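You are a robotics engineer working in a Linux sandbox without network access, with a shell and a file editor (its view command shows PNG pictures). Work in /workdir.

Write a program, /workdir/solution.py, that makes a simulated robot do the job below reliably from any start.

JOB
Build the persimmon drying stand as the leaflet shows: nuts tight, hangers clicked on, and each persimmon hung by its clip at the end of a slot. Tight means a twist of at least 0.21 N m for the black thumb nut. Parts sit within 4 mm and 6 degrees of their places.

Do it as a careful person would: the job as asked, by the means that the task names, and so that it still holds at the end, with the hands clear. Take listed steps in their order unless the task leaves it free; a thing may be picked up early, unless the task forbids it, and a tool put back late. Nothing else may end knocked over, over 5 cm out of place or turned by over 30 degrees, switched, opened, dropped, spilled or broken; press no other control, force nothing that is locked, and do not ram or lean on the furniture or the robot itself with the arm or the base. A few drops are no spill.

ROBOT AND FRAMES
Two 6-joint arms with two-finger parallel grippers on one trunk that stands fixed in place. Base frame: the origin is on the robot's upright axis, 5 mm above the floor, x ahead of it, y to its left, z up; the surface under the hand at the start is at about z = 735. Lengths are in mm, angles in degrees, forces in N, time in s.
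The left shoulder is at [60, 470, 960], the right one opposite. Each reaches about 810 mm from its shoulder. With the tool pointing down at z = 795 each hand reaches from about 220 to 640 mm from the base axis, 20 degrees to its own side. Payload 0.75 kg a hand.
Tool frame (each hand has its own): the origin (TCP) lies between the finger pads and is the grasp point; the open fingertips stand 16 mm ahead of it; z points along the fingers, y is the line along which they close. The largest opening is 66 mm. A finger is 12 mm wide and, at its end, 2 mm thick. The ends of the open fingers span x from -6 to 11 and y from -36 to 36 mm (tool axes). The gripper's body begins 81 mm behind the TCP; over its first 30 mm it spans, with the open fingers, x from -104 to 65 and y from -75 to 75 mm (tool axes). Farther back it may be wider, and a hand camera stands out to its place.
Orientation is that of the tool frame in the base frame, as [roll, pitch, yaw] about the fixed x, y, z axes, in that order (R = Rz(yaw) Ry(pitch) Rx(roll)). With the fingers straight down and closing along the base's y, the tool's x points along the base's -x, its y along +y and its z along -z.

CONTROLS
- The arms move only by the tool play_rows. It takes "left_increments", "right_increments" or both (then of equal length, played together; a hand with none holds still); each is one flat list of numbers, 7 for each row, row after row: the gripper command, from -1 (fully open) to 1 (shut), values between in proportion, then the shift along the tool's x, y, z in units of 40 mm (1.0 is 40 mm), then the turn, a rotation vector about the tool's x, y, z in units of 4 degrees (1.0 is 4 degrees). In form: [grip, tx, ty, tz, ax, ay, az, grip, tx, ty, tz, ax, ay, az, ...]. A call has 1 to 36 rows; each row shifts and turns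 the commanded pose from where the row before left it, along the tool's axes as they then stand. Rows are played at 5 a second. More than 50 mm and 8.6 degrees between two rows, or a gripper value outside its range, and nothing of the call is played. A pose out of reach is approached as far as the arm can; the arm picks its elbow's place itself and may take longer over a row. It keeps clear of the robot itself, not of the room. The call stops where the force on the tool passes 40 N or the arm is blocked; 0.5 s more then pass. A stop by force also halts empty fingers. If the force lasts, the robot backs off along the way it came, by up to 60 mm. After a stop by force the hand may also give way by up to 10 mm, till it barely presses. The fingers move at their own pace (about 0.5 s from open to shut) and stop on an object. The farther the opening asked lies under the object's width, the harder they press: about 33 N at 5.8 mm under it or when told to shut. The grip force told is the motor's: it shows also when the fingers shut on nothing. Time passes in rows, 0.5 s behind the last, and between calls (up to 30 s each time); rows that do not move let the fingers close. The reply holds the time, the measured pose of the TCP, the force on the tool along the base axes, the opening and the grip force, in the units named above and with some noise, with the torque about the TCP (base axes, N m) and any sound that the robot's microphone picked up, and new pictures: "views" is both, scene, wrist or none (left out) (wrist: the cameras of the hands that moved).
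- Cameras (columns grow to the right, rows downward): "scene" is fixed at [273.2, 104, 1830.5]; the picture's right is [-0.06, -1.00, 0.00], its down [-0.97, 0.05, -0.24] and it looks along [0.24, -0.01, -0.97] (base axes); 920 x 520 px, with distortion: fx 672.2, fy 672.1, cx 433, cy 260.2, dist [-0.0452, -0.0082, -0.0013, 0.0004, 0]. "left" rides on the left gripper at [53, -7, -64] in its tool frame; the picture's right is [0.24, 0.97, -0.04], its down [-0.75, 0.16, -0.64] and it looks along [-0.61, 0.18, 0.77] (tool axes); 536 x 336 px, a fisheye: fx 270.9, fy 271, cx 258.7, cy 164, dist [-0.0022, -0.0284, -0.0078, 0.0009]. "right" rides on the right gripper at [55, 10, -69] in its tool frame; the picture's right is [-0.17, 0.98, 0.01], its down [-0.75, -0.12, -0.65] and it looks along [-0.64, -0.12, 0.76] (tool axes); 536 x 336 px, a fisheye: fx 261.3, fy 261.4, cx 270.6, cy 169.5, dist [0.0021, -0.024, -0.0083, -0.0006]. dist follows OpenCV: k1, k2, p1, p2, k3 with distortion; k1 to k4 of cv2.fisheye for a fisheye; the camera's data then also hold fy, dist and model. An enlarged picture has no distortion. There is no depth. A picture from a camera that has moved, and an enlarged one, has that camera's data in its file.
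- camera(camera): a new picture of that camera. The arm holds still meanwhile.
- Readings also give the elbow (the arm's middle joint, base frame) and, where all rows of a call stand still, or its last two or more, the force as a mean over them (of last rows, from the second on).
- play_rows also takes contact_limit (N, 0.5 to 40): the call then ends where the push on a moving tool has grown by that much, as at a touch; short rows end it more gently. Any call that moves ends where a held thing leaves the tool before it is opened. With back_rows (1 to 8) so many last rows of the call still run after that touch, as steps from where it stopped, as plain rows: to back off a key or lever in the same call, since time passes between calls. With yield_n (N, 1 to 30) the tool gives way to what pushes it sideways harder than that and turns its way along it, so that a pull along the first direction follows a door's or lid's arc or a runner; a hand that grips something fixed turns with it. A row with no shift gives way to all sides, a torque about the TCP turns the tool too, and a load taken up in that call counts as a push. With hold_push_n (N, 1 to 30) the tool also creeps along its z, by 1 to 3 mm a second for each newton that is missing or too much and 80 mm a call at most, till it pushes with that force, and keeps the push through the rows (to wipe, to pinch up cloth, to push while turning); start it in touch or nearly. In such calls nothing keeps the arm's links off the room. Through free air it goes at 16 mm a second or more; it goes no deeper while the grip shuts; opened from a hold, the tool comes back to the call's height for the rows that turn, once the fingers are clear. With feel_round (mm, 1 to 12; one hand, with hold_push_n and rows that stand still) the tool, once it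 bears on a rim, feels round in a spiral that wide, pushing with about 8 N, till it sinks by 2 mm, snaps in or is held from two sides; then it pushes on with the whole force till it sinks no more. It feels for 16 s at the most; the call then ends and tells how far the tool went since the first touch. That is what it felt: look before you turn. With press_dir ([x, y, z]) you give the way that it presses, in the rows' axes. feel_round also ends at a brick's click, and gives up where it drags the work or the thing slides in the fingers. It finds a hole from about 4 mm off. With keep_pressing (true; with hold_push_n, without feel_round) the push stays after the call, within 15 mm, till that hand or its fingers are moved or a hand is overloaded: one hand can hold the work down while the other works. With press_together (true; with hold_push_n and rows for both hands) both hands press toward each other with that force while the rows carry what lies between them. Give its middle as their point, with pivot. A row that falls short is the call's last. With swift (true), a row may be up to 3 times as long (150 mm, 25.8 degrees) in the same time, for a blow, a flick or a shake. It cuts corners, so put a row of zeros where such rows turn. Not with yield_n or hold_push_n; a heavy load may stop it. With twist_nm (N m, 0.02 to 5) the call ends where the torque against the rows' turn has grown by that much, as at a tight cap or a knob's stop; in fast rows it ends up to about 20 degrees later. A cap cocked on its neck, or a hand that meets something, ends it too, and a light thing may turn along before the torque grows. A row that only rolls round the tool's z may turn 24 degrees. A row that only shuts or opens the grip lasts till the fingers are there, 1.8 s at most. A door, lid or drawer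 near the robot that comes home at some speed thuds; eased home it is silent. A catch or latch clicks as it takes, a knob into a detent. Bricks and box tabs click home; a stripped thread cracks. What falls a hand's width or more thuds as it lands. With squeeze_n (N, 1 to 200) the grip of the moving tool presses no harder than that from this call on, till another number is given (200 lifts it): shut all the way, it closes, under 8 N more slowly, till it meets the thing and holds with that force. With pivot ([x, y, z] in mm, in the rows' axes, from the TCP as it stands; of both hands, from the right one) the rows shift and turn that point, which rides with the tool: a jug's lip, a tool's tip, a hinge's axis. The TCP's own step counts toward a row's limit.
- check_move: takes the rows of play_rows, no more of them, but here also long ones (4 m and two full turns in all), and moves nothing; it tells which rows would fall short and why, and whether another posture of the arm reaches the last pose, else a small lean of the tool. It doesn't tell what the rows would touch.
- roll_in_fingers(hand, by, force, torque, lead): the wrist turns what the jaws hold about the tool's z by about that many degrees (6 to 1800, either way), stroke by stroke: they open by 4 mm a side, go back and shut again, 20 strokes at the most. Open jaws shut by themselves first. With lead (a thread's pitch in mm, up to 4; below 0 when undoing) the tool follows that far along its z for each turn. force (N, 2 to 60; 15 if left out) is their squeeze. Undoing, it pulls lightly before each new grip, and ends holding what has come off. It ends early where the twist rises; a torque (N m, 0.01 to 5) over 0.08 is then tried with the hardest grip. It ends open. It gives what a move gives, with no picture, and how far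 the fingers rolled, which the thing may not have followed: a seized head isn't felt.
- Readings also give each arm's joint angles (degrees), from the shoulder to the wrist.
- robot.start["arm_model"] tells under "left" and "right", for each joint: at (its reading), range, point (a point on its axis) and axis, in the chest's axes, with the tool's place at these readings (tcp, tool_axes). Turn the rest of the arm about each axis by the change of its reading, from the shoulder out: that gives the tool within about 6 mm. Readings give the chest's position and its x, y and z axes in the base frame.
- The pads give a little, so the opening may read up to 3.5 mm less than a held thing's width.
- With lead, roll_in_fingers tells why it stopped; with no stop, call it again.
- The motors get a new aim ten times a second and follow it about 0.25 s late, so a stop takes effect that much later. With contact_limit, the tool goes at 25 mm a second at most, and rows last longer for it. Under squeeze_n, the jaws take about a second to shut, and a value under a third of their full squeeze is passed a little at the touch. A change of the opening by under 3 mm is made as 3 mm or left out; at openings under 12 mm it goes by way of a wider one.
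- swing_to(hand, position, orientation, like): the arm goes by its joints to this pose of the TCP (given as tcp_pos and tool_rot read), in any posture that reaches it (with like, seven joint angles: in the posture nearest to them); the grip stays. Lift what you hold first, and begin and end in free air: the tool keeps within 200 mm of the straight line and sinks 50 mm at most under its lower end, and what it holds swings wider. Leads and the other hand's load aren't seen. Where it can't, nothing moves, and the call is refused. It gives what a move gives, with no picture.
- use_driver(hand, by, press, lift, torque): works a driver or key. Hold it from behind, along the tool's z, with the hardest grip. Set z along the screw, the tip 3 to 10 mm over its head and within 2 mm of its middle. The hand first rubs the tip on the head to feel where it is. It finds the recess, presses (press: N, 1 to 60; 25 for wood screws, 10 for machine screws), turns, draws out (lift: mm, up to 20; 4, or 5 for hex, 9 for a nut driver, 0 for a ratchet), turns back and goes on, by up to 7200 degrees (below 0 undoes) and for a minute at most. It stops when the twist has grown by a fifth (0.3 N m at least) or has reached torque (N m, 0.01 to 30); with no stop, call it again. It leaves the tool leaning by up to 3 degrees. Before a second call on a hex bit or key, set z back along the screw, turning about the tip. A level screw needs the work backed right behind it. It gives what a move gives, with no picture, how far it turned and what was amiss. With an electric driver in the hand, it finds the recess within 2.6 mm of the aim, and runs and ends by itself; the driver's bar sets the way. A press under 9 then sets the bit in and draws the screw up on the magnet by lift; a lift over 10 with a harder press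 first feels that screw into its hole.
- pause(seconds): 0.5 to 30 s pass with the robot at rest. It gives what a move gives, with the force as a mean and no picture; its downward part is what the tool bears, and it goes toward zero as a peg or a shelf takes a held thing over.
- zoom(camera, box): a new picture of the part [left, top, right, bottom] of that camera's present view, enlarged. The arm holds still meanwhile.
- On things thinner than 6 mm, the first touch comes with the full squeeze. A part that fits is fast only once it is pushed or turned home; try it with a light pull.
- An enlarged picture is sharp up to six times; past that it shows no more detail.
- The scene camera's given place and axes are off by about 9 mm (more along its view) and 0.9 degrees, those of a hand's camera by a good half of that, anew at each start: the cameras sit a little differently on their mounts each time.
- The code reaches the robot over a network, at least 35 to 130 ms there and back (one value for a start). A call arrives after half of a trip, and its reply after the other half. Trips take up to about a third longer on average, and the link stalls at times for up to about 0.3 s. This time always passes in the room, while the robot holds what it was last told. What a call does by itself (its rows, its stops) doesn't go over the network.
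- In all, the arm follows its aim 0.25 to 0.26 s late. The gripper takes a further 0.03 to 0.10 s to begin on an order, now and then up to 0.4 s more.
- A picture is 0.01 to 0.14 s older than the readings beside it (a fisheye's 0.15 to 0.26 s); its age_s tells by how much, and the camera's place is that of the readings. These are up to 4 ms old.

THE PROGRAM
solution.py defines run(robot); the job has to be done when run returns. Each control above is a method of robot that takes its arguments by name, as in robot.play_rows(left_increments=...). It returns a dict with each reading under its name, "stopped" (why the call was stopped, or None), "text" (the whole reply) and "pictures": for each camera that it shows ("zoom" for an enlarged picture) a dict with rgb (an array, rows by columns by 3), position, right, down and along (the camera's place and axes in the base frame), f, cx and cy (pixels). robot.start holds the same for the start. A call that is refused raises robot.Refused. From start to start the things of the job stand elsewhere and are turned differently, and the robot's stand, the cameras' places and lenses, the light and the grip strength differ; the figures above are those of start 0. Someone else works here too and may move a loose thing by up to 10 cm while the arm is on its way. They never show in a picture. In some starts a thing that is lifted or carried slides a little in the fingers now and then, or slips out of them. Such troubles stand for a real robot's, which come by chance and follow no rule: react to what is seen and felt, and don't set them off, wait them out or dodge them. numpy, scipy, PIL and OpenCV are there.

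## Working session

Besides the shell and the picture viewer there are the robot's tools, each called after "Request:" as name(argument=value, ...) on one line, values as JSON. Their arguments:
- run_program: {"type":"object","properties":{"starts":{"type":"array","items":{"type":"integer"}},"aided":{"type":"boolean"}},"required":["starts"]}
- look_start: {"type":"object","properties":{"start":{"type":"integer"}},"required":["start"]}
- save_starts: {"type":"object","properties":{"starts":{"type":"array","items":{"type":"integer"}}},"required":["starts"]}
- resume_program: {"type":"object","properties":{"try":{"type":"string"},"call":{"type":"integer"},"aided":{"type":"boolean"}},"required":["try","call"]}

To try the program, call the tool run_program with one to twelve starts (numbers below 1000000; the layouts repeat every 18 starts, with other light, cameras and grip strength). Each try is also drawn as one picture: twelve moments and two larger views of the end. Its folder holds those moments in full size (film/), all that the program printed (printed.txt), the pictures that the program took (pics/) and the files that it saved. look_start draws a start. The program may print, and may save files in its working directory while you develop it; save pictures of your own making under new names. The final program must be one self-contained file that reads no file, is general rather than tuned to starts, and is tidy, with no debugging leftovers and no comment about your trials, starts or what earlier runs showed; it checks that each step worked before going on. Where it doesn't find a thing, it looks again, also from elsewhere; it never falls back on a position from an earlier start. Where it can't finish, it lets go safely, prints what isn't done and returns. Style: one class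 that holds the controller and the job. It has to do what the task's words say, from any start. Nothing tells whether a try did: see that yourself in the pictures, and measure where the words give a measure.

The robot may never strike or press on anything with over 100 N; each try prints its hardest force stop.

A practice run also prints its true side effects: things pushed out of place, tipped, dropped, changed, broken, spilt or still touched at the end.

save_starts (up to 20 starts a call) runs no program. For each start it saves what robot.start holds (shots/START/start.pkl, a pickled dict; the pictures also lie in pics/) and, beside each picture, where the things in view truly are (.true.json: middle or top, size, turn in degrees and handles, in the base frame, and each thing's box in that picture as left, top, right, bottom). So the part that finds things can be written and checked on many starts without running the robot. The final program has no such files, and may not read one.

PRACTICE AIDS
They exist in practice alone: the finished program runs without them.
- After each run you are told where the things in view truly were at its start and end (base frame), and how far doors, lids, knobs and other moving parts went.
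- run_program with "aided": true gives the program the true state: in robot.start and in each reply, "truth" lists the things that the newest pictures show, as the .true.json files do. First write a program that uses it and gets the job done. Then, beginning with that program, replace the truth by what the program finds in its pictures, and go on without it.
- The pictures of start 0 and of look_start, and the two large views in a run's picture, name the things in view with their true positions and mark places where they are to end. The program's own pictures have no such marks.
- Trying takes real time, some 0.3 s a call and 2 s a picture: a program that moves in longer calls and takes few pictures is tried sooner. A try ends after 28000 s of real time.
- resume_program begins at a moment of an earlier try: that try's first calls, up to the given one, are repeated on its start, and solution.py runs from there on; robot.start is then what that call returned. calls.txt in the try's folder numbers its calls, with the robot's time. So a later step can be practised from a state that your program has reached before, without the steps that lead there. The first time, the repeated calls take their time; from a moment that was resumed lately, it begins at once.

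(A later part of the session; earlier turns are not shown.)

```bash
cd /workdir; wc -l src/*.py dev/*.py; cat src/00* src/10_geo.py
```

```text
   149 src/10_geo.py
   121 src/20_shapes.py
   142 src/30_vision.py
   174 src/40_state.py
   204 src/50_seeing.py
   166 src/60_moving.py
   153 src/70_handling.py
   108 src/80_job.py
     3 src/90_run.py
    53 dev/arm0.py
    62 dev/dbg.py
    71 dev/fitdev.py
   138 dev/geo.py
    47 dev/kin.py
    15 dev/plot.py
    19 dev/replay.py
    22 dev/t1.py
    18 dev/t10.py
    10 dev/t11.py
     4 dev/t12.py
    51 dev/t13.py
    22 dev/t14.py
    23 dev/t15.py
     5 dev/t16.py
    10 dev/t17.py
    38 dev/t2.py
    37 dev/t3.py
    12 dev/t4.py
    19 dev/t5.py
    12 dev/t6.py
    16 dev/t7.py
    46 dev/t8.py
    24 dev/t9.py
   164 dev/vis.py
  2158 total
"""Builds the persimmon drying stand: posts, beam, thumb nuts, hangers and persimmons.

One Kalman filter holds the places of all parts and cameras and the errors of the joint readings. It is fed by
fitting the parts' edges to the pictures. Lengths are in mm, angles in degrees, forces in N.
"""
from itertools import product

import cv2
import numpy as np
from scipy.spatial import ConvexHull
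from scipy.spatial.transform import Rotation

RAD = np.pi / 180
X, Y, UP = np.eye(3)


# ---------------------------------------------------------------------------------------------------- poses

def unit(v):
    v = np.asarray(v, float)
    return v / np.maximum(np.linalg.norm(v, axis=-1, keepdims=True), 1e-12)


def turn(vector):
    """Rotation matrix of a rotation vector."""
    return cv2.Rodrigues(RAD * np.asarray(vector, float))[0]


def turn_of(matrix):
    """Rotation vector of a rotation or a pose."""
    return Rotation.from_matrix(matrix[:3, :3]).as_rotvec(degrees=True)


def pose(position=(0, 0, 0), rotation=None):
    out = np.eye(4)
    out[:3, 3] = position
    if rotation is not None:
        out[:3, :3] = rotation
    return out


def flat_pose(x, y, z, yaw=0.0):
    return pose((x, y, z), turn(yaw * UP))


def inverse(T):
    return pose(-T[:3, :3].T @ T[:3, 3], T[:3, :3].T)


def carry(T, points):
    return np.asarray(points, float) @ T[:3, :3].T + T[:3, 3]


def shifted(T, shift):
    return pose(shift) @ T


def yaw_of(T):
    return np.degrees(np.arctan2(T[1, 0], T[0, 0]))


def tilt_of(T):
    return np.degrees(np.arccos(np.clip(T[2, 2], -1, 1)))


def wrap(angle, period=360.0):
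    return (angle + period / 2) % period - period / 2


def gap(A, B):
    """Distance and angle between two poses."""
    cosine = ((A[:3, :3] * B[:3, :3]).sum() - 1) / 2
    return np.linalg.norm(A[:3, 3] - B[:3, 3]), np.degrees(np.arccos(np.clip(cosine, -1, 1)))


def blend(A, B, t):
    return pose(A[:3, 3] + t * (B[:3, 3] - A[:3, 3]), A[:3, :3] @ turn(t * turn_of(A[:3, :3].T @ B[:3, :3])))


def tool_axes(heading, lean=0.0, bank=0.0):
    """Fingers down and closing across the heading, their tips leaning out along it and banked to its left."""
    return turn(heading * UP) @ turn(bank * X) @ turn((180 - lean) * Y)


def ramp(value, low, high):
    return np.clip((value - low) / (high - low), 0, 1)


# ----------------------------------------------------------------------------------------------------- arms

SIDE = {'left': 1, 'right': -1}
OTHER = {'left': 'right', 'right': 'left'}
SHOULDER = {hand: np.array([60.0, 470.0 * side, 960.0]) for hand, side in SIDE.items()}
LINKS = np.array([[0, 0, 0], [59.7, 0, 300], [300, 0, 0], [0, 0, 0], [199.8, 0, 0], [0, 0, 0]])
AXES = np.array([UP, Y, Y, X, Y, X])
ZERO = np.array([0, 0, 90.0, 0, 0, 0])
FLANGE = turn(90 * Y)
LIMITS = np.array([[-150, -60, 24, -95, 12, -168], [150, 66, 150, 95, 120, 168]])
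# How far the command runs ahead of a joint that turns backward or forward against its friction.
SLACK = np.array([[-0.2, -1.8, -0.45, -0.2, -0.5, -0.1], [0.2, 0.6, 0.65, 0.2, 0.0, 0.3]])
STIR = np.array([0.04, 0.1, 0.1, 0.15, 0.15, 0.2])  # the least turn that is worth asking of each joint
STIFFNESS = np.array([2.9, 4.6, 4.0, 1.5, 2.0, 0.5])  # N m per degree


def chain(hand, q):
    """Tool pose, and each joint's point and axis, at these joint angles."""
    R, p, points, axes = np.eye(3), SHOULDER[hand], [], []
    for angle, axis, link in zip(q - ZERO, AXES, LINKS):
        points.append(p)
        axes.append(R @ axis)
        R = R @ turn(axis * angle)
        p = p + R @ link
    return pose(p, R @ FLANGE), np.array(points), np.array(axes)


def forward(hand, q):
    return chain(hand, q)[0]


def backward(hand, T):
    """Joint angles for tool poses, elbow up and wrist bent down; the arm is stretched toward a pose out of reach."""
    w = T[..., :3, 3] - LINKS[4, 0] * T[..., :3, 2] - SHOULDER[hand]
    upper, fore, d = np.linalg.norm(LINKS[1]), LINKS[2, 0], np.linalg.norm(w, axis=-1)
    crook = np.arctan2(LINKS[1, 0], LINKS[1, 2])
    q1 = np.arctan2(w[..., 1], w[..., 0])
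    q2 = np.arccos(w[..., 2] / d) - np.arccos(np.minimum((upper**2 + d * d - fore**2) / (2 * upper * d), 1)) - crook
    q3 = np.arccos(np.clip((d * d - upper**2 - fore**2) / (2 * upper * fore), -1, 1)) + crook
    W = Rotation.from_euler('zy', np.stack([-q1, np.pi / 2 - q2 - q3], -1)).as_matrix() @ T[..., :3, :3] @ FLANGE.T
    return np.degrees(np.stack([q1, q2, q3, np.arctan2(W[..., 1, 0], -W[..., 2, 0]),
                                np.arccos(np.clip(W[..., 0, 0], -1, 1)), np.arctan2(W[..., 0, 1], W[..., 0, 2])], -1))


def strain(q):
    """How awkward postures are; endless beyond the joints' limits."""
    room = np.minimum(q - LIMITS[0], LIMITS[1] - q)
    return np.where(room > 0, np.exp(-np.abs(room) / [10, 6, 18, 15, 14, 8]), np.inf).sum(-1)


def jacobian(hand, q, point):
    """Shift of a point that rides with the tool, and the tool's turn, for a degree of each joint."""
    _, points, axes = chain(hand, q)
    return np.vstack([RAD * np.cross(axes, point - points).T, axes.T])


def read_pose(reply, hand):
    rotation = Rotation.from_euler('xyz', reply[hand + '_tool_rot'], degrees=True)
    return pose(reply[hand + '_tcp_pos'], rotation.as_matrix())

cat: 'src/00*': No such file or directory
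```

```bash
cd /workdir; cat src/20_shapes.py src/30_vision.py
```

```text
# --------------------------------------------------------------------------------------------------- shapes

AIR, PALE, BROWN, ORANGE, GREEN, BLACK, HOLE, WHITE, STEEL, FINGER, HIDDEN = range(11)


def solid(corners, material):
    """A convex body: its corners, face planes, and edges with the normals of their two faces."""
    corners = np.asarray(corners, float)
    hull = ConvexHull(corners)
    planes, edges, normals = hull.equations, [], []
    for i, neighbours in enumerate(hull.neighbors):
        for k, j in enumerate(neighbours):
            if i < j and planes[i, :3] @ planes[j, :3] < 0.9995:
                edges.append(np.delete(hull.simplices[i], k))
                normals.append(planes[[i, j], :3])
    middle = (corners.min(0) + corners.max(0)) / 2
    return dict(corners=corners, triangles=corners[hull.simplices], planes=np.unique(planes.round(5), axis=0),
                edges=np.array(edges), normals=np.array(normals), material=material, middle=middle,
                radius=np.linalg.norm(corners - middle, axis=1).max())


def box(length, width, low, high, material, x=0.0):
    return solid(list(product((x - length / 2, x + length / 2), (-width / 2, width / 2), (low, high))), material)


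def lathe(rings, sides, material, x=0.0):
    """A body through regular polygons, given as (height, radius)."""
    angles = (np.arange(sides) + 0.5) * 2 * np.pi / sides
    return solid([(x + r * np.cos(a), r * np.sin(a), z) for z, r in rings for a in angles], material)


def skin(solids, spacing):
    """Points all over some bodies."""
    points = []
    for a, b, c in np.concatenate([s['triangles'] for s in solids]):
        n = int(max(np.linalg.norm([b - a, c - a, c - b], axis=1)) / spacing) + 1
        points += [a + (i * (b - a) + j * (c - a)) / n for i in range(n + 1) for j in range(n + 1 - i)]
    points = np.array(points)
    thinned = points[np.unique(np.round(points / spacing), axis=0, return_index=True)[1]]
    return np.concatenate([thinned] + [s['corners'] for s in solids])


# The kit at its nominal size; the filter finds the common scale.
SPAN, PITCH = 135.0, 72.0
SOLE_TOP, TENON, POST_TOP, STUD = 26.0, 21.0, 102.5, 32.5
BEAM_TOP, NOTCH_FLOOR, NOTCH = 22.0, 17.0, 30.0
PLATE_LOW, PLATE_TOP, SLOT_END, HANGER_END = 15.5, 19.5, 46.5, 72.0
STEM, HEAD_LOW, HEAD_TOP = 2.6, 66.0, 76.0
LANDS = [-155] + [k * PITCH + s * NOTCH / 2 for k in (-1, 0, 1) for s in (-1, 1)] + [155]
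PRONG = [(SLOT_END, 3.2, PLATE_TOP), (62, 3.2, PLATE_TOP), (HANGER_END, 7.3, PLATE_LOW + 1),
         (HANGER_END, 14, PLATE_LOW + 1), (62, 14, PLATE_TOP), (SLOT_END, 14, PLATE_TOP)]
SHAPES = {
    'sole': [box(330, 160, 0, SOLE_TOP, BROWN)]
    + [box(21, 21, SOLE_TOP - 1, SOLE_TOP + 0.03, HOLE, s * SPAN) for s in (-1, 1)],
    'block': [box(120, 70, 0, 26, BROWN)],
    'post': [box(20, 20, -TENON, 0, PALE), box(26, 26, 0, POST_TOP, PALE),
             lathe([(POST_TOP, 3.9), (POST_TOP + STUD - 1, 3.9), (POST_TOP + STUD, 3)], 16, STEEL)],
    'beam': [box(310, 28, 0, NOTCH_FLOOR, PALE)]
    + [box(b - a, 28, NOTCH_FLOOR, BEAM_TOP, PALE, (a + b) / 2) for a, b in zip(LANDS[::2], LANDS[1::2])]
    + [lathe([(BEAM_TOP - 1, 4.6), (BEAM_TOP + 0.03, 4.6)], 16, HOLE, s * SPAN) for s in (-1, 1)],
    'nut': [lathe([(0, 15), (16, 15)], 10, BLACK), lathe([(15, 4.4), (16.03, 4.4)], 16, HOLE)],
    'hanger': [box(2 * SLOT_END, 28, PLATE_LOW, PLATE_TOP, GREEN), box(26, 16, PLATE_TOP, 32.5, GREEN)]
    + [box(3.5, 28, 0, PLATE_LOW, GREEN, s * 16) for s in (-1, 1)]
    + [solid([(s * x, t * y, z) for x, y, top in PRONG for z in (PLATE_LOW, top)], GREEN)
       for s, t in product((-1, 1), repeat=2)],
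    'persimmon': [lathe([(0, 13), (7, 22), (17, 27.3), (29, 28.3), (41, 24), (49, 10)], 24, ORANGE),
                  lathe([(46, 20), (49, 20), (51.5, 4)], 8, HIDDEN),
                  lathe([(50, STEM), (HEAD_LOW - 2, STEM)], 12, WHITE),
                  lathe([(HEAD_LOW - 2, 4.5), (HEAD_LOW, 7.5), (HEAD_TOP, 7.5)], 20, WHITE)],
}

TIP = 16.0
# Cross-sections of a finger in the tool's frame: z, and the ranges of x and of y outward from half the opening.
SECTIONS = [(TIP, (-1.5, 8.5), (-0.1, 1.5)), (-18, (-14.3, 15), (3.4, 16.7)), (-33, (-21, 35), (5, 25)),
            (-46, (-21, 35), (6, 26)), (-85, (-18, 22), (8, 28))]
FINGERS = {s: [solid([(x, s * y, z) for z, xs, ys in sections for x in xs for y in ys], material)
               for sections, material in ((SECTIONS[:2], FINGER), (SECTIONS[1:], HIDDEN))] for s in (-1, 1)}
PALM = [box(64, 150, -115, -81, HIDDEN), box(70, 80, -215, -115, HIDDEN), box(72, 50, -150, -81, HIDDEN, -70)]
BRACKET = [box(38, 52, -100, -60, HIDDEN, 50)]
PLINTH = ([box(400, 1400, 600, 836, HIDDEN, 3)], np.eye(4))
LIMB = [box(1, 1, 0, 1, HIDDEN)]
FINGER_SKIN = {s: skin(finger, 6) for s, finger in FINGERS.items()}
PALM_SKIN = skin(PALM + BRACKET, 14)
SKINS = {kind: skin(solids, 8) for kind, solids in SHAPES.items()}


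def distance(bodies, points, far=60.0):
    """How near the points come to (solids, placement) pairs; below zero if one is inside."""
    least = far
    for solids, T in bodies:
        inner, scale = carry(np.linalg.inv(T), points), np.linalg.norm(T[:3, 0])
        for s in solids:
            near = inner[((inner - s['middle'])**2).sum(1) < (s['radius'] + max(least, 0))**2]
            if len(near):
                least = min(least, scale * (near @ s['planes'][:, :3].T + s['planes'][:, 3]).max(1).min())
    return least


def cast(bodies, rays):
    """First hit of each ray from the origin on (solids, placement) pairs: range, normal and material."""
    reach, normal, material = np.full(len(rays), 1e6), np.zeros((len(rays), 3)), np.zeros(len(rays), int)
    for solids, T in bodies:
        back = np.linalg.inv(T)
        eye, ways = back[:3, 3], rays @ back[:3, :3].T
        square = (ways * ways).sum(1)
        for s in solids:
            to = s['middle'] - eye
            near = np.flatnonzero(to @ to - (ways @ to)**2 / square < s['radius']**2)
            if not len(near):
                continue
            slope = ways[near] @ s['planes'][:, :3].T
            slope[np.abs(slope) < 1e-9] = 1e-9
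            t = -(s['planes'][:, :3] @ eye + s['planes'][:, 3]) / slope
            enter = np.where(slope < 0, t, -1e9)
            face, first = enter.argmax(1), enter.max(1)
            hit = (first < np.where(slope > 0, t, 1e9).min(1)) & (first > 0) & (first < reach[near])
            reach[near[hit]], material[near[hit]] = first[hit], s['material']
            normal[near[hit]] = unit(s['planes'][face[hit], :3] @ T[:3, :3].T)
    return reach, normal, material


# ------------------------------------------------------------------------------------------------- pictures

def camera_pose(picture):
    u, _, vt = np.linalg.svd(np.column_stack([picture['right'], picture['down'], picture['along']]))
    return pose(picture['position'], u @ vt)


def project(lens, points):
    """Pixels of points that are given in the camera's frame."""
    x, y, z = np.moveaxis(np.asarray(points, float), -1, 0)
    if lens.get('model') == 'fisheye':
        r = np.maximum(np.hypot(x, y), 1e-9)
        t = np.minimum(np.arctan2(r, z), 1.45)
        k = t * np.polyval([*lens['dist'][::-1], 1], t * t) / r
    else:
        k = 1 / np.maximum(z, 1.0)
        if lens.get('model') == 'radial':
            r2 = np.minimum((x * x + y * y) * k * k, 1.5)
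            k = k * (1 + lens['dist'][0] * r2 + lens['dist'][1] * r2 * r2)
    return np.stack([lens['cx'] + lens['f'] * k * x, lens['cy'] + lens.get('fy', lens['f']) * k * y], -1)


def in_view(lens, points, border=3):
    pixels, size = project(lens, points), np.array(lens['rgb'].shape[1::-1])
    return (points[..., 2] > 15) & (pixels > border).all(-1) & (pixels < size - 1 - border).all(-1)


def colours_at(picture, pixels, blur):
    """The picture's colours at an array of rows of pixels, blurred over about that many pixels."""
    level = 2**int(np.clip(np.round(np.log2(blur)), 0, 3))
    blurred = picture.setdefault('blurred', {})
    if level not in blurred:
        blurred[level] = cv2.GaussianBlur(picture['rgb'].astype(np.float32), (0, 0), 0.7 * level)
    return cv2.remap(blurred[level], pixels.astype(np.float32), None, cv2.INTER_LINEAR, borderMode=cv2.BORDER_REPLICATE)


def likeness(picture, colours, material):
    """How much colours look like a material."""
    r, g, b = np.moveaxis(colours, -1, 0)
    total, top = r + g + b + 12, np.maximum(np.maximum(r, g), b)
    light = top / picture['light']
    if material in (PALE, BROWN, ORANGE):
        return ramp((r - b) / total, 0.04, 0.12) * ramp((r - g) / total, -0.05, -0.01)
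    if material == GREEN:
        return ramp((g - r) / total, 0.08, 0.16) * ramp((g - b) / total, 0.08, 0.17)
    if material == BLACK:
        return ramp(light, 0.62, 0.38) * ramp(np.abs(g - r) / total, 0.3, 0.15)
    if material in (HOLE, FINGER):
        return ramp(light, 1.1, 0.5)
    if material == WHITE:
        return ramp(np.minimum(np.minimum(r, g), b) / (top + 1), 0.55, 0.75) * ramp(light, 0.5, 0.9)
    return np.ones_like(r)


def fitness(picture, before, after, sides):
    """How well the colours on the two sides of edges (a row for each edge) go with the materials expected there."""
    out = np.ones(before.shape[:-1])
    for pair in np.unique(sides, axis=0):
        rows = (sides == pair).all(1)
        for colours, own, opposite in ((before[rows], *pair), (after[rows], *pair[::-1])):
            if own != AIR:
                out[rows] *= 0.1 + 0.9 * likeness(picture, colours, own)
            elif opposite not in (STEEL, WHITE):
                out[rows] *= 1 - 0.55 * likeness(picture, colours, opposite)
    return out


def contrast(before, after):
    step = ((after - before)**2).sum(-1) / ((before + after).sum(-1) * 2 / 3 + 16)
    return step / (step + 0.36)


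def outline(picture, solids, T, scenery=None, spacing=3.0, most=300):
    """Marks on a body's visible edges: the point, its pixel, the way across the edge and the materials on both sides."""
    eye, ends = np.linalg.inv(T)[:3, 3], []
    for s in solids:
        pairs = s['corners'][s['edges']]
        front = np.einsum('efk,ek->ef', s['normals'], eye - pairs[:, 0]) > 0
        sharp = (s['normals'][:, 0] * s['normals'][:, 1]).sum(1) < 0.6
        ends.append(pairs[(front[:, 0] != front[:, 1]) | (front.all(1) & sharp)])
    ends = np.concatenate(ends)
    seen = project(picture, carry(T, ends))
    count = np.clip(np.linalg.norm(seen[:, 1] - seen[:, 0], axis=1) / spacing, 1, 150).astype(int)
    edge = np.repeat(np.arange(len(ends)), count)
    way = ends[edge, 1] - ends[edge, 0]
    points = ends[edge, 0] + np.concatenate([(np.arange(n) + 0.5) / n for n in count])[:, None] * way
    keep = some_of(np.flatnonzero(in_view(picture, carry(T, points))), 3 * most)
    there, ahead = carry(T, points[keep]), carry(T, points[keep] + 0.1 * unit(way[keep]))
    pixels = project(picture, there)
    across = unit(project(picture, ahead) - pixels)[:, ::-1] * [1, -1]
    beside = np.concatenate([pixels - 0.1 * across, pixels + 0.1 * across]) - [picture['cx'], picture['cy']]
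    hits = cast(scenery or [(solids, T)], unit(np.column_stack([beside, np.full(len(beside), picture['f'])])))
    reach, normal, material = (a.reshape(2, len(there), *a.shape[1:]) for a in hits)
    if solids[0]['material'] == FINGER:
        material[material < FINGER] = AIR
    visible = (np.abs(reach.min(0) - np.linalg.norm(there, axis=1)) < 1) & (material != HIDDEN).all(0)
    visible &= ~((material == FINGER).any(0) & (material == BLACK).any(0))
    differs = (material[0] != material[1]) | (np.abs(reach[0] - reach[1]) > 2) | ((normal[0] * normal[1]).sum(1) < 0.8)
    keep = some_of(np.flatnonzero(visible & differs), most)
    return dict(points=there[keep], pixels=pixels[keep], across=across[keep], sides=material[:, keep].T)


def some_of(items, most):
    return items[np.linspace(0, len(items) - 1, min(most, len(items))).astype(int)]


def edges_near(picture, marks, span):
    """For each mark the five likeliest edges within a span of pixels across it: their offsets and strengths."""
    coarse = max(1.0, span / 14)
    offsets = coarse * np.arange(-span / coarse - 3.5, span / coarse + 3.6, 0.5)
    at = marks['pixels'][:, None] + offsets[:, None] * marks['across'][:, None]
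    along = coarse * marks['across'][:, None, ::-1] * [1, -1]
    line = sum(colours_at(picture, at + k * along, coarse) for k in (-1.2, 0, 1.2)) / 3
    step = np.linalg.norm(line[:, 8:-4] - line[:, 4:-8], axis=2)
    left, middle, right = step[:, :-2], step[:, 1:-1], step[:, 2:]
    peak = (middle >= left) & (middle > right)
    where = offsets[7:-7] + peak * coarse * 0.25 * (left - right) / np.minimum(left - 2 * middle + right, -1e-6)
    strength = peak * contrast(line[:, 5:-9], line[:, 9:-5])
    strength *= fitness(picture, line[:, 2:-12], line[:, 12:-2], marks['sides'])
    best = np.argsort(-strength, axis=1)[:, :5]
    return np.take_along_axis(where, best, 1), np.take_along_axis(strength, best, 1)


def match_edges(slopes, where, strength, weight, wide, narrow, starts):
    """Finds the state, with a unit normal prior, that moves the marks onto edges.

    The tolerance of each mark shrinks from wide to narrow. Gives the best state that any of the starts leads to,
    its information matrix and how well each mark is met.
    """
    states, trust = starts, weight * np.minimum(1, 2 * strength.max(1))
    for t in np.linspace(0, 1.2, 11):
        sigma = wide * (narrow / wide)**min(t, 1)
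        share = strength * np.exp(-0.5 * ((where - (states @ slopes.T)[..., None]) / sigma[:, None])**2)
        total = share.sum(2)
        pull = slopes.T * (trust * total / (total + 0.15) / sigma**2)[:, None]
        information = pull @ slopes + np.eye(slopes.shape[1])
        states = np.linalg.solve(information, pull @ ((share * where).sum(2) / (total + 1e-9))[..., None])[..., 0]
    met = (strength * np.exp(-0.5 * ((where - (states @ slopes.T)[..., None]) / (1.7 * narrow[:, None]))**2)).max(2)
    best = np.argmax(met @ weight / weight.sum() - 0.004 * (states**2).sum(1))
    return states[best], information[best], met[best]
```

```bash
cd /workdir; cat src/40_state.py src/50_seeing.py
```

```text
# -------------------------------------------------------------------------------------------------- the job

COUNT = {'sole': 1, 'beam': 1, 'persimmon': 6, 'post': 2, 'block': 1, 'hanger': 3, 'nut': 2}
# The turn about its upright axis after which a part looks the same.
PERIOD = {'sole': 180, 'beam': 180, 'persimmon': 15, 'post': 90, 'block': 180, 'hanger': 180, 'nut': 36}
TABLE_HEIGHT = 738.0
WORK_AREA = np.array([[195.0, -570.0], [830.0, 570.0]])
ON_TABLE = np.array([1, 1, 0.02, 0.01, 0.01, 1])
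IN_HAND = np.array([1.5, 0.3, 1.5, 1, 2.5, 1])
HOME = np.array([350.0, 0.0])
# Where parts may be pinched: the point, the line along which the fingers close, the width, and a cost.
GRIPS = {
    'post': [((0, 0, z), axis, 26, cost) for z, cost in ((55, 0), (72, 0.2), (88, 0.5)) for axis in (X, Y)],
    'beam': [((0, 0, 11), Y, 28, 0)],
    'nut': [((0, 0, 10), turn(a * UP) @ X, 28.5, 0) for a in range(0, 180, 36)],
    'hanger': [((0, 0, 28), X, 26, 0), ((0, 0, 28), Y, 16, 0)],
    'persimmon': [((0, 0, 73), turn(a * UP) @ X, 15, 0) for a in range(0, 180, 15)],
}
PAD = np.array([3.0, 0.0, 12.0])  # the point of the tool with which the fingers pinch
GAPE = 16.0  # how much wider than a part the fingers open
BACK_OFF = pose(-50 * UP)
LIFT = 38 * UP
# Views from above all things for the left hand, mirrored for the right: x, y, height, heading, lean, bank.
SURVEY = [(400, 170, 240, -35, 25, 0), (430, 340, 250, -10, 0, 0), (350, 330, 250, 0, 35, 0),
          (370, 20, 230, 0, 15, -28), (400, 200, 240, 55, 0, 0), (440, 260, 230, -30, -25, 0),
          (520, 250, 240, -85, 10, 20), (500, 330, 240, -150, -5, 0)]


def kind_of(name):
    return name.split()[0]


class StandBuilder:
    """Controller and job. A step that does not work out raises RuntimeError, and is tried again from a fresh look."""

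    def __init__(self, robot):
        self.robot, self.reply = robot, robot.start
        self.lenses = robot.start['pictures']
        self.random = np.random.default_rng(0)
        self.joints = {hand: backward(hand, read_pose(robot.start, hand)) for hand in SIDE}
        self.aim = dict(self.joints)
        self.slack = {hand: SLACK.copy() for hand in SIDE}
        self.jaws = {hand: -1.0 for hand in SIDE}
        self.bias = {hand: np.zeros(6) for hand in SIDE}
        self.last_view = {hand: forward(hand, self.joints[hand]) for hand in SIDE}
        self.scale = 1.0
        self.fitted = {}
        self.parts = [kind if n == 1 else f'{kind} {i + 1}' for kind, n in COUNT.items() for i in range(n)]
        frames = ['table', 'scene camera', *self.parts]
        frames += [hand + piece for hand in SIDE for piece in ('', ' shoulder', ' camera', ' joints')]
        self.slot = {name: slice(6 * i + 1, 6 * i + 7) for i, name in enumerate(frames)}
        self.covariance = 1e-6 * np.eye(6 * len(frames) + 1)
        self.corrections = np.zeros(len(self.covariance))
        self.parent, self.local = {}, {}
        self.put('table', None, flat_pose(0, 0, TABLE_HEIGHT))
        self.put('scene camera', None, camera_pose(self.lenses['scene']))
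        for hand in SIDE:
            self.put(hand + ' shoulder', None, pose(SHOULDER[hand]))
            self.put(hand + ' camera', hand, inverse(read_pose(robot.start, hand)) @ camera_pose(self.lenses[hand]))
        self.doubt_everything()

    # ---- what is known: a tree of frames, each with six entries in the filter's state; entry 0 is the kit's scale

    def put(self, name, parent, local, spread=0.0):
        """Sets a frame anew, at a pose in its parent."""
        self.parent[name], self.local[name] = parent, local
        self.covariance[self.slot[name]] = self.covariance[:, self.slot[name]] = 0
        self.doubt(name, np.maximum(spread, 1e-3))

    def doubt(self, name, spread):
        """A frame may have shifted and turned by about that much, along and about its parent's axes."""
        axes = np.kron(np.eye(2), self.local[name][:3, :3] if name in self.local else np.eye(3))
        self.covariance[self.slot[name], self.slot[name]] += axes.T @ np.diag(np.ones(6) * spread)**2 @ axes

    def doubt_everything(self):
        self.covariance = 1e-6 * np.eye(len(self.covariance))
        self.covariance[0, 0] = 0.05**2
        self.doubt('table', [0, 0, 8, 0.05, 0.05, 0])
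        self.doubt('scene camera', [10, 10, 12, 0.9, 0.9, 0.9])
        for hand in SIDE:
            self.put(hand, hand + ' shoulder', np.eye(4))
            self.doubt(hand + ' shoulder', [5, 4, 3, 0.5, 0.5, 0])
            self.doubt(hand + ' joints', [0.9, 0.6, 0.8, 2.5, 2.5, 3])
            self.doubt(hand + ' camera', [5, 5, 5, 0.5, 0.5, 0.5])
        for name in self.known():
            self.doubt(name, 20 * ON_TABLE + (kind_of(name) == 'post'))

    def forget(self, name):
        self.parent.pop(name, None)

    def known(self, kind=None):
        return [name for name in self.parts if name in self.parent and kind in (None, kind_of(name))]

    def remember(self):
        return dict(self.parent), dict(self.local), dict(self.bias), self.scale, self.corrections, self.covariance.copy()

    def recall(self, memory):
        self.parent, self.local, self.bias = (dict(table) for table in memory[:3])
        self.scale, self.corrections, self.covariance = memory[3], memory[4], memory[5].copy()

    def correct(self, change):
        self.scale += change[0]
        self.corrections = self.corrections + change
        for name in self.local:
            step = change[self.slot[name]]
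            self.local[name] = self.local[name] @ pose(step[:3], turn(step[3:]))
        for hand in SIDE:
            self.bias[hand] = self.bias[hand] + change[self.slot[hand + ' joints']]

    def drift(self, joints):
        """What the joints' biases don't explain of a hand's place changes as the hand moves."""
        for hand in SIDE:
            now = forward(hand, joints[hand])
            shift, angle = gap(now, self.last_view[hand])
            kept = np.exp(-shift / 200 - angle / 60)
            self.last_view[hand], self.local[hand] = now, blend(np.eye(4), self.local[hand], kept)
            self.covariance[self.slot[hand]] *= kept
            self.covariance[:, self.slot[hand]] *= kept
            self.doubt(hand, np.sqrt(1 - kept**2) * np.repeat([0.6, 0.15], 3) + np.repeat([0.06, 0.04], 3))

    def where(self, name, joints=None):
        if name in SIDE:
            return self.mounting(name) @ forward(name, (joints or self.joints)[name] + self.bias[name]) @ self.local[name]
        return self.where(self.parent[name], joints) @ self.local[name] if self.parent[name] else self.local[name]

    def mounting(self, hand):
        return self.local[hand + ' shoulder'] @ pose(-SHOULDER[hand])

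    def angles(self, hand, T):
        """The joint readings at which a hand truly has this pose."""
        return backward(hand, inverse(self.mounting(hand)) @ T @ inverse(self.local[hand])) - self.bias[hand]

    def twists(self, name, joints):
        """How a frame moves for each entry of the state: shift at the base's origin, and turn in radians."""
        out = self.twists(self.parent[name], joints) if self.parent[name] else np.zeros((6, len(self.covariance)))
        if name in SIDE:
            _, points, axes = chain(name, joints[name] + self.bias[name])
            out[:, self.slot[name + ' joints']] = RAD * np.vstack([np.cross(points, axes).T, axes.T])
        T = self.where(name, joints)
        R = T[:3, :3]
        out[:, self.slot[name]] = np.block([[R, RAD * np.cross(T[:3, 3], R.T).T], [0 * R, RAD * R]])
        return out

    def sized(self, T):
        return pose(T[:3, 3], self.scale * T[:3, :3])

    def point(self, name, nominal):
        """Where points of a part's nominal shape are."""
        return carry(self.sized(self.where(name)), nominal)

    def bodies(self, names, moment=None):
        """The solids of parts and hands with their placements, now or at the moment of a picture."""
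        out = []
        for name in names:
            T = self.where(name, moment and moment['joints'])
            if name in SIDE:
                opening = moment['openings'][name] if moment else self.opening(name)
                out += [(FINGERS[s], T @ pose(s * opening / 2 * Y)) for s in FINGERS]
            else:
                out.append((SHAPES[kind_of(name)], self.sized(T)))
        return out

    def scenery(self, picture):
        """All that may hide something in a picture, in its camera's frame."""
        joints, bodies = picture['joints'], self.bodies([*self.known(), *SIDE], picture)
        for hand in SIDE:
            bodies.append((PALM if picture['camera'] == hand + ' camera' else PALM + BRACKET, self.where(hand, joints)))
            points = carry(self.mounting(hand), chain(hand, joints[hand] + self.bias[hand])[1])
            for a, b in zip(points[1:3], points[2:4]):
                across = 85 * unit(np.cross(b - a, UP))
                bodies.append((LIMB, pose(a, np.column_stack([across, np.cross(unit(b - a), across), b - a]))))
        view = inverse(self.where(picture['camera'], joints))
        return [(solids, view @ T) for solids, T in bodies]

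    # ---- seeing

    def snap(self, camera, points, margin=10.0):
        """An enlarged picture of these points, in a list that is empty if they are out of view."""
        lens = self.lenses[camera]
        size = np.array(lens['rgb'].shape[1::-1])
        points = carry(inverse(self.where(camera + ' camera')), np.atleast_2d(points))
        points = points[in_view(lens, points) & (unit(points)[:, 2] > 0.7)]
        if not len(points):
            return []
        pixels = project(lens, points)
        border = np.clip(margin * lens['f'] / np.linalg.norm(points, axis=1, keepdims=True), 12, 45)
        low, high = (pixels - border).min(0), (pixels + border).max(0)
        grow = np.maximum(size[1] / 5 - (high - low), 0) / 2
        corners = [int(v) for v in (*np.maximum(low - grow, 0), *np.minimum(high + grow, size - 1))]
        picture = dict(self.robot.zoom(camera=camera, box=corners)['pictures']['zoom'])
        picture.update(camera=camera + ' camera', joints=dict(self.joints),
                       openings={hand: self.opening(hand) for hand in SIDE},
                       light=max(np.percentile(picture['rgb'][::4, ::4].max(-1), 80), 90))
        self.drift(self.joints)
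        return [picture]

    def measure(self, names, picture, root, within, shrink):
        """Yields the marks of each body: how the whitened state moves them, the edges near them and their weights."""
        joints, scenery = picture['joints'], self.scenery(picture)
        camera, sway = self.where(picture['camera'], joints), self.twists(picture['camera'], joints)
        for name in names:
            for solids, T in self.bodies([name], picture):
                marks = outline(picture, solids, inverse(camera) @ T, scenery, most=100 + 200 // len(names))
                points, count = marks['points'], len(marks['points'])
                if count < 12:
                    continue
                depth, density = points[:, 2:], picture['f'] / points[:, 2]
                slope = np.column_stack([marks['across'], -(marks['across'] * points[:, :2] / depth).sum(1)])
                slope, points = density[:, None] * slope @ camera[:3, :3].T, carry(camera, points)
                slopes = np.hstack([slope, np.cross(points, slope)]) @ (self.twists(name, joints) - sway)
                slopes[:, 0] = (slope * (points - T[:3, 3])).sum(1) / self.scale * (name not in SIDE)
                slopes = slopes @ root
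                noise = np.maximum(0.7, (0.2 if name in SIDE else 0.35) * density)
                span = np.percentile(np.minimum(3 * np.linalg.norm(slopes, axis=1), within * density), 80)
                span = max(min(span, 130) * shrink, 4 * np.median(noise))
                where, strength = edges_near(picture, marks, span)
                yield dict(slopes=slopes, where=where, strength=strength, weight=np.full(count, min(0.3, 25 / count)),
                           wide=np.maximum(span / 3, noise), narrow=np.maximum(span / 12 * (shrink > 0), noise),
                           border=marks['sides'][:, 0] != marks['sides'][:, 1])

    def fit(self, names, pictures, within=80.0, least=0.5, head_start=0.0):
        """Fits the edges of parts or fingers to pictures, and updates the filter if they fit. Gives how well, or 0."""
        memory = self.remember()
        root = np.linalg.cholesky(self.covariance + 1e-10 * np.eye(len(self.covariance)))
        moved = head_start / np.diag(root)
        for shrink in (1, 0.35, 0.12, 0) if within > 5 else (1, 0.4, 0):
            found = [m for picture in pictures for m in self.measure(names, picture, root, within, shrink)]
            if not found:
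                self.recall(memory)
                return 0
            m = {key: np.concatenate([one[key] for one in found]) for key in found[0]}
            effect = m['slopes'] * (np.sqrt(m['weight']) / m['narrow'])[:, None]
            sizes, axes = np.linalg.eigh(effect.T @ effect)
            axes = axes[:, sizes >= min(0.003, sizes[-1])]
            starts = self.random.normal(size=(30 if shrink == 1 and within > 5 else 1, axes.shape[1]))
            starts[0] = moved @ axes
            state, information, met = match_edges(m['slopes'] @ axes, m['where'] + (m['slopes'] @ moved)[:, None],
                                                  m['strength'], m['weight'], m['wide'], m['narrow'], starts)
            self.correct(root @ (axes @ state - moved))
            moved = axes @ state
        weight = m['weight'] * np.where(m['border'], 1, 0.2)
        quality = met @ weight / (weight.sum() + 0.5)
        if quality < least or moved @ moved > 30 + len(state):
            self.recall(memory)
            return 0
        gained = root @ axes
        self.covariance -= gained @ (np.eye(len(state)) - np.linalg.inv(information)) @ gained.T
        self.covariance = (self.covariance + self.covariance.T) / 2
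        return quality

    def unexplained(self, kind, pictures, points):
        """Which points have a kind's colour in the pictures without being part of something known."""
        votes, views = np.zeros(len(points)), np.zeros(len(points))
        for picture in pictures:
            there = carry(inverse(self.where(picture['camera'], picture['joints'])), points)
            like = likeness(picture, colours_at(picture, project(picture, there)[None], 2)[0], SHAPES[kind][0]['material'])
            seen = in_view(picture, there)
            votes, views = votes + seen * like, views + seen
        return votes > 0.45 * views

    def candidates(self, kind, pictures, area, attitudes):
        """Poses within an area of the table at which a kind's outline shows in the pictures, the likeliest first."""
        solids, extent = SHAPES[kind], np.ptp(SKINS[kind], axis=0)
        found = []
        for attitude in attitudes:
            reach = max(3.0, 0.04 * (np.abs(attitude[:2, :3]) @ extent).max())
            base = self.sized(self.where('table') @ attitude)
            grid = np.array(list(product(*(np.arange(a, b, 1.7 * reach) for a, b in area.T), [0.0])))
            core = carry(base, solids[0]['middle'])
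            grid = grid[self.unexplained(kind, pictures, grid + core)]
            tiles = np.floor(grid / (30 * reach))
            for tile in np.unique(tiles, axis=0):
                spots = grid[(tiles == tile).all(1)]
                middle = spots.mean(0)
                views = []
                for picture in pictures:
                    view = inverse(self.where(picture['camera'], picture['joints']))
                    if in_view(picture, carry(view, middle + core), 15):
                        views.append((np.linalg.norm(carry(view, middle + core)) / picture['f'], len(views), picture, view))
                period = PERIOD[kind] if tilt_of(attitude) < 1 else 360
                for yaw in np.arange(0, period, 9) if period > 20 else [0]:
                    turned = flat_pose(0, 0, 0, yaw) @ base
                    score, count = np.zeros(len(spots)), 20
                    for _, _, picture, view in sorted(views)[:3]:
                        marks = outline(picture, solids, view @ shifted(turned, middle), most=70)
                        border = (marks['sides'] == AIR).any(1)
                        if border.sum() < 8:
                            continue
                        there = marks['points'][border, None] + (spots - middle) @ view[:3, :3].T
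                        step = reach * picture['f'] / there[..., 2].mean()
                        pixels, across = project(picture, there), step * marks['across'][border, None]
                        before, after = (colours_at(picture, pixels + s * across, step / 2) for s in (-1, 1))
                        seen = in_view(picture, there)
                        score += (seen * contrast(before, after)**3 * fitness(picture, before, after, marks['sides'][border])).sum(0)
                        count += seen.sum(0)
                    score /= count
                    found += [(score[i], flat_pose(*spots[i], yaw) @ attitude) for i in np.argsort(-score)[:12]]
        found.sort(key=lambda item: -item[0])
        chosen = []
        for score, T in found:
            if score > 0.25 and len(chosen) < 30 and all(gap(T, other)[0] > 12 for other in chosen):
                chosen.append(T)
        return chosen

    def search(self, names, pictures, area=WORK_AREA, fallen=False):
        """Looks for parts of one kind in the pictures."""
        kind, names = kind_of(names[0]), list(names)
        attitudes = [flat_pose(0, 0, 26 * self.scale * (kind == 'post'))]
        spread = ON_TABLE * max(4.0, 0.03 * np.ptp(SKINS[kind][:, 0]))
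        rated = []
        for T in self.candidates(kind, pictures, area, attitudes):
            if len(rated) < 2 * len(names) + 3 and self.is_vacant(kind, self.where('table') @ T):
                memory = self.remember()
                self.put(names[0], 'table', T, spread)
                rated.append((self.fit(names[:1], pictures), self.local[names[0]]))
                self.recall(memory)
        for quality, T in sorted(rated, key=lambda item: -item[0]):
            if names and quality and self.is_vacant(kind, self.where('table') @ T):
                self.put(names[0], 'table', T, spread)
                if self.fit(names[:1], pictures):
                    names.pop(0)
                else:
                    self.forget(names[0])
        return not names

    def is_vacant(self, kind, T):
        others = [name for name in self.known() if {kind, kind_of(name)} != {'post', 'block'}]
        core = SHAPES[kind][0]['middle']
        return distance(self.bodies(others), carry(self.sized(T), core + 0.7 * (SKINS[kind] - core))) > 0

    def overview(self):
        """Pictures of the whole work area by the scene camera, with the hands out of its way."""
        for hand in SIDE:
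            self.swing(hand, [self.parking(hand)])
        xs, ys = np.linspace(*WORK_AREA[:, 0], 3), np.linspace(*WORK_AREA[:, 1], 4)
        areas = [WORK_AREA] + [np.array([xs[i:i + 2], ys[j:j + 2]]).T for i, j in product(range(2), range(3))]
        return [picture for area in areas
                for picture in self.snap('scene', list(product(*np.linspace(*area, 9).T, [TABLE_HEIGHT])), 50)]

    def survey(self):
        """Finds all parts, and calibrates cameras and arms on them."""
        pictures = self.overview()
        self.search_missing(pictures)
        for hand, side in SIDE.items():
            for i, (x, y, height, heading, lean, bank) in enumerate(SURVEY):
                view = pose((x, side * y, TABLE_HEIGHT + height), tool_axes(side * heading, lean, side * bank))
                self.swing(hand, [backward(hand, view)])
                if i < 2:
                    pictures += self.snap(hand, carry(self.where(hand), [(0, -33, 8), (0, 33, 8)]), 20)
                    self.fit([hand], pictures[-1:])
                pictures += self.snap(hand, list(product(*np.linspace(*WORK_AREA, 20).T, [TABLE_HEIGHT])))
                self.fit(self.known(), pictures[-1:])
            self.swing(hand, [self.parking(hand)])
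        self.sort_out(pictures)
        self.face('sole', 90)

    def search_missing(self, pictures):
        for kind in COUNT:
            missing = [name for name in self.parts if kind_of(name) == kind and name not in self.parent]
            if missing:
                self.search(missing, pictures)

    def sort_out(self, pictures):
        """Fits everything afresh to all pictures at once, and replaces the finds that they don't bear out."""
        self.doubt_everything()
        head_start = self.corrections.copy()
        for name in [*self.parts, *SIDE]:
            head_start[self.slot[name]] = 0
        self.fit([*self.known(), *SIDE], pictures, within=5, head_start=head_start)
        self.covariance *= 4
        for name in self.known():
            memory = self.remember()
            confirmed = self.fit([name], pictures, within=3)
            self.recall(memory)
            if not confirmed:
                self.forget(name)
        self.search_missing(pictures)
```

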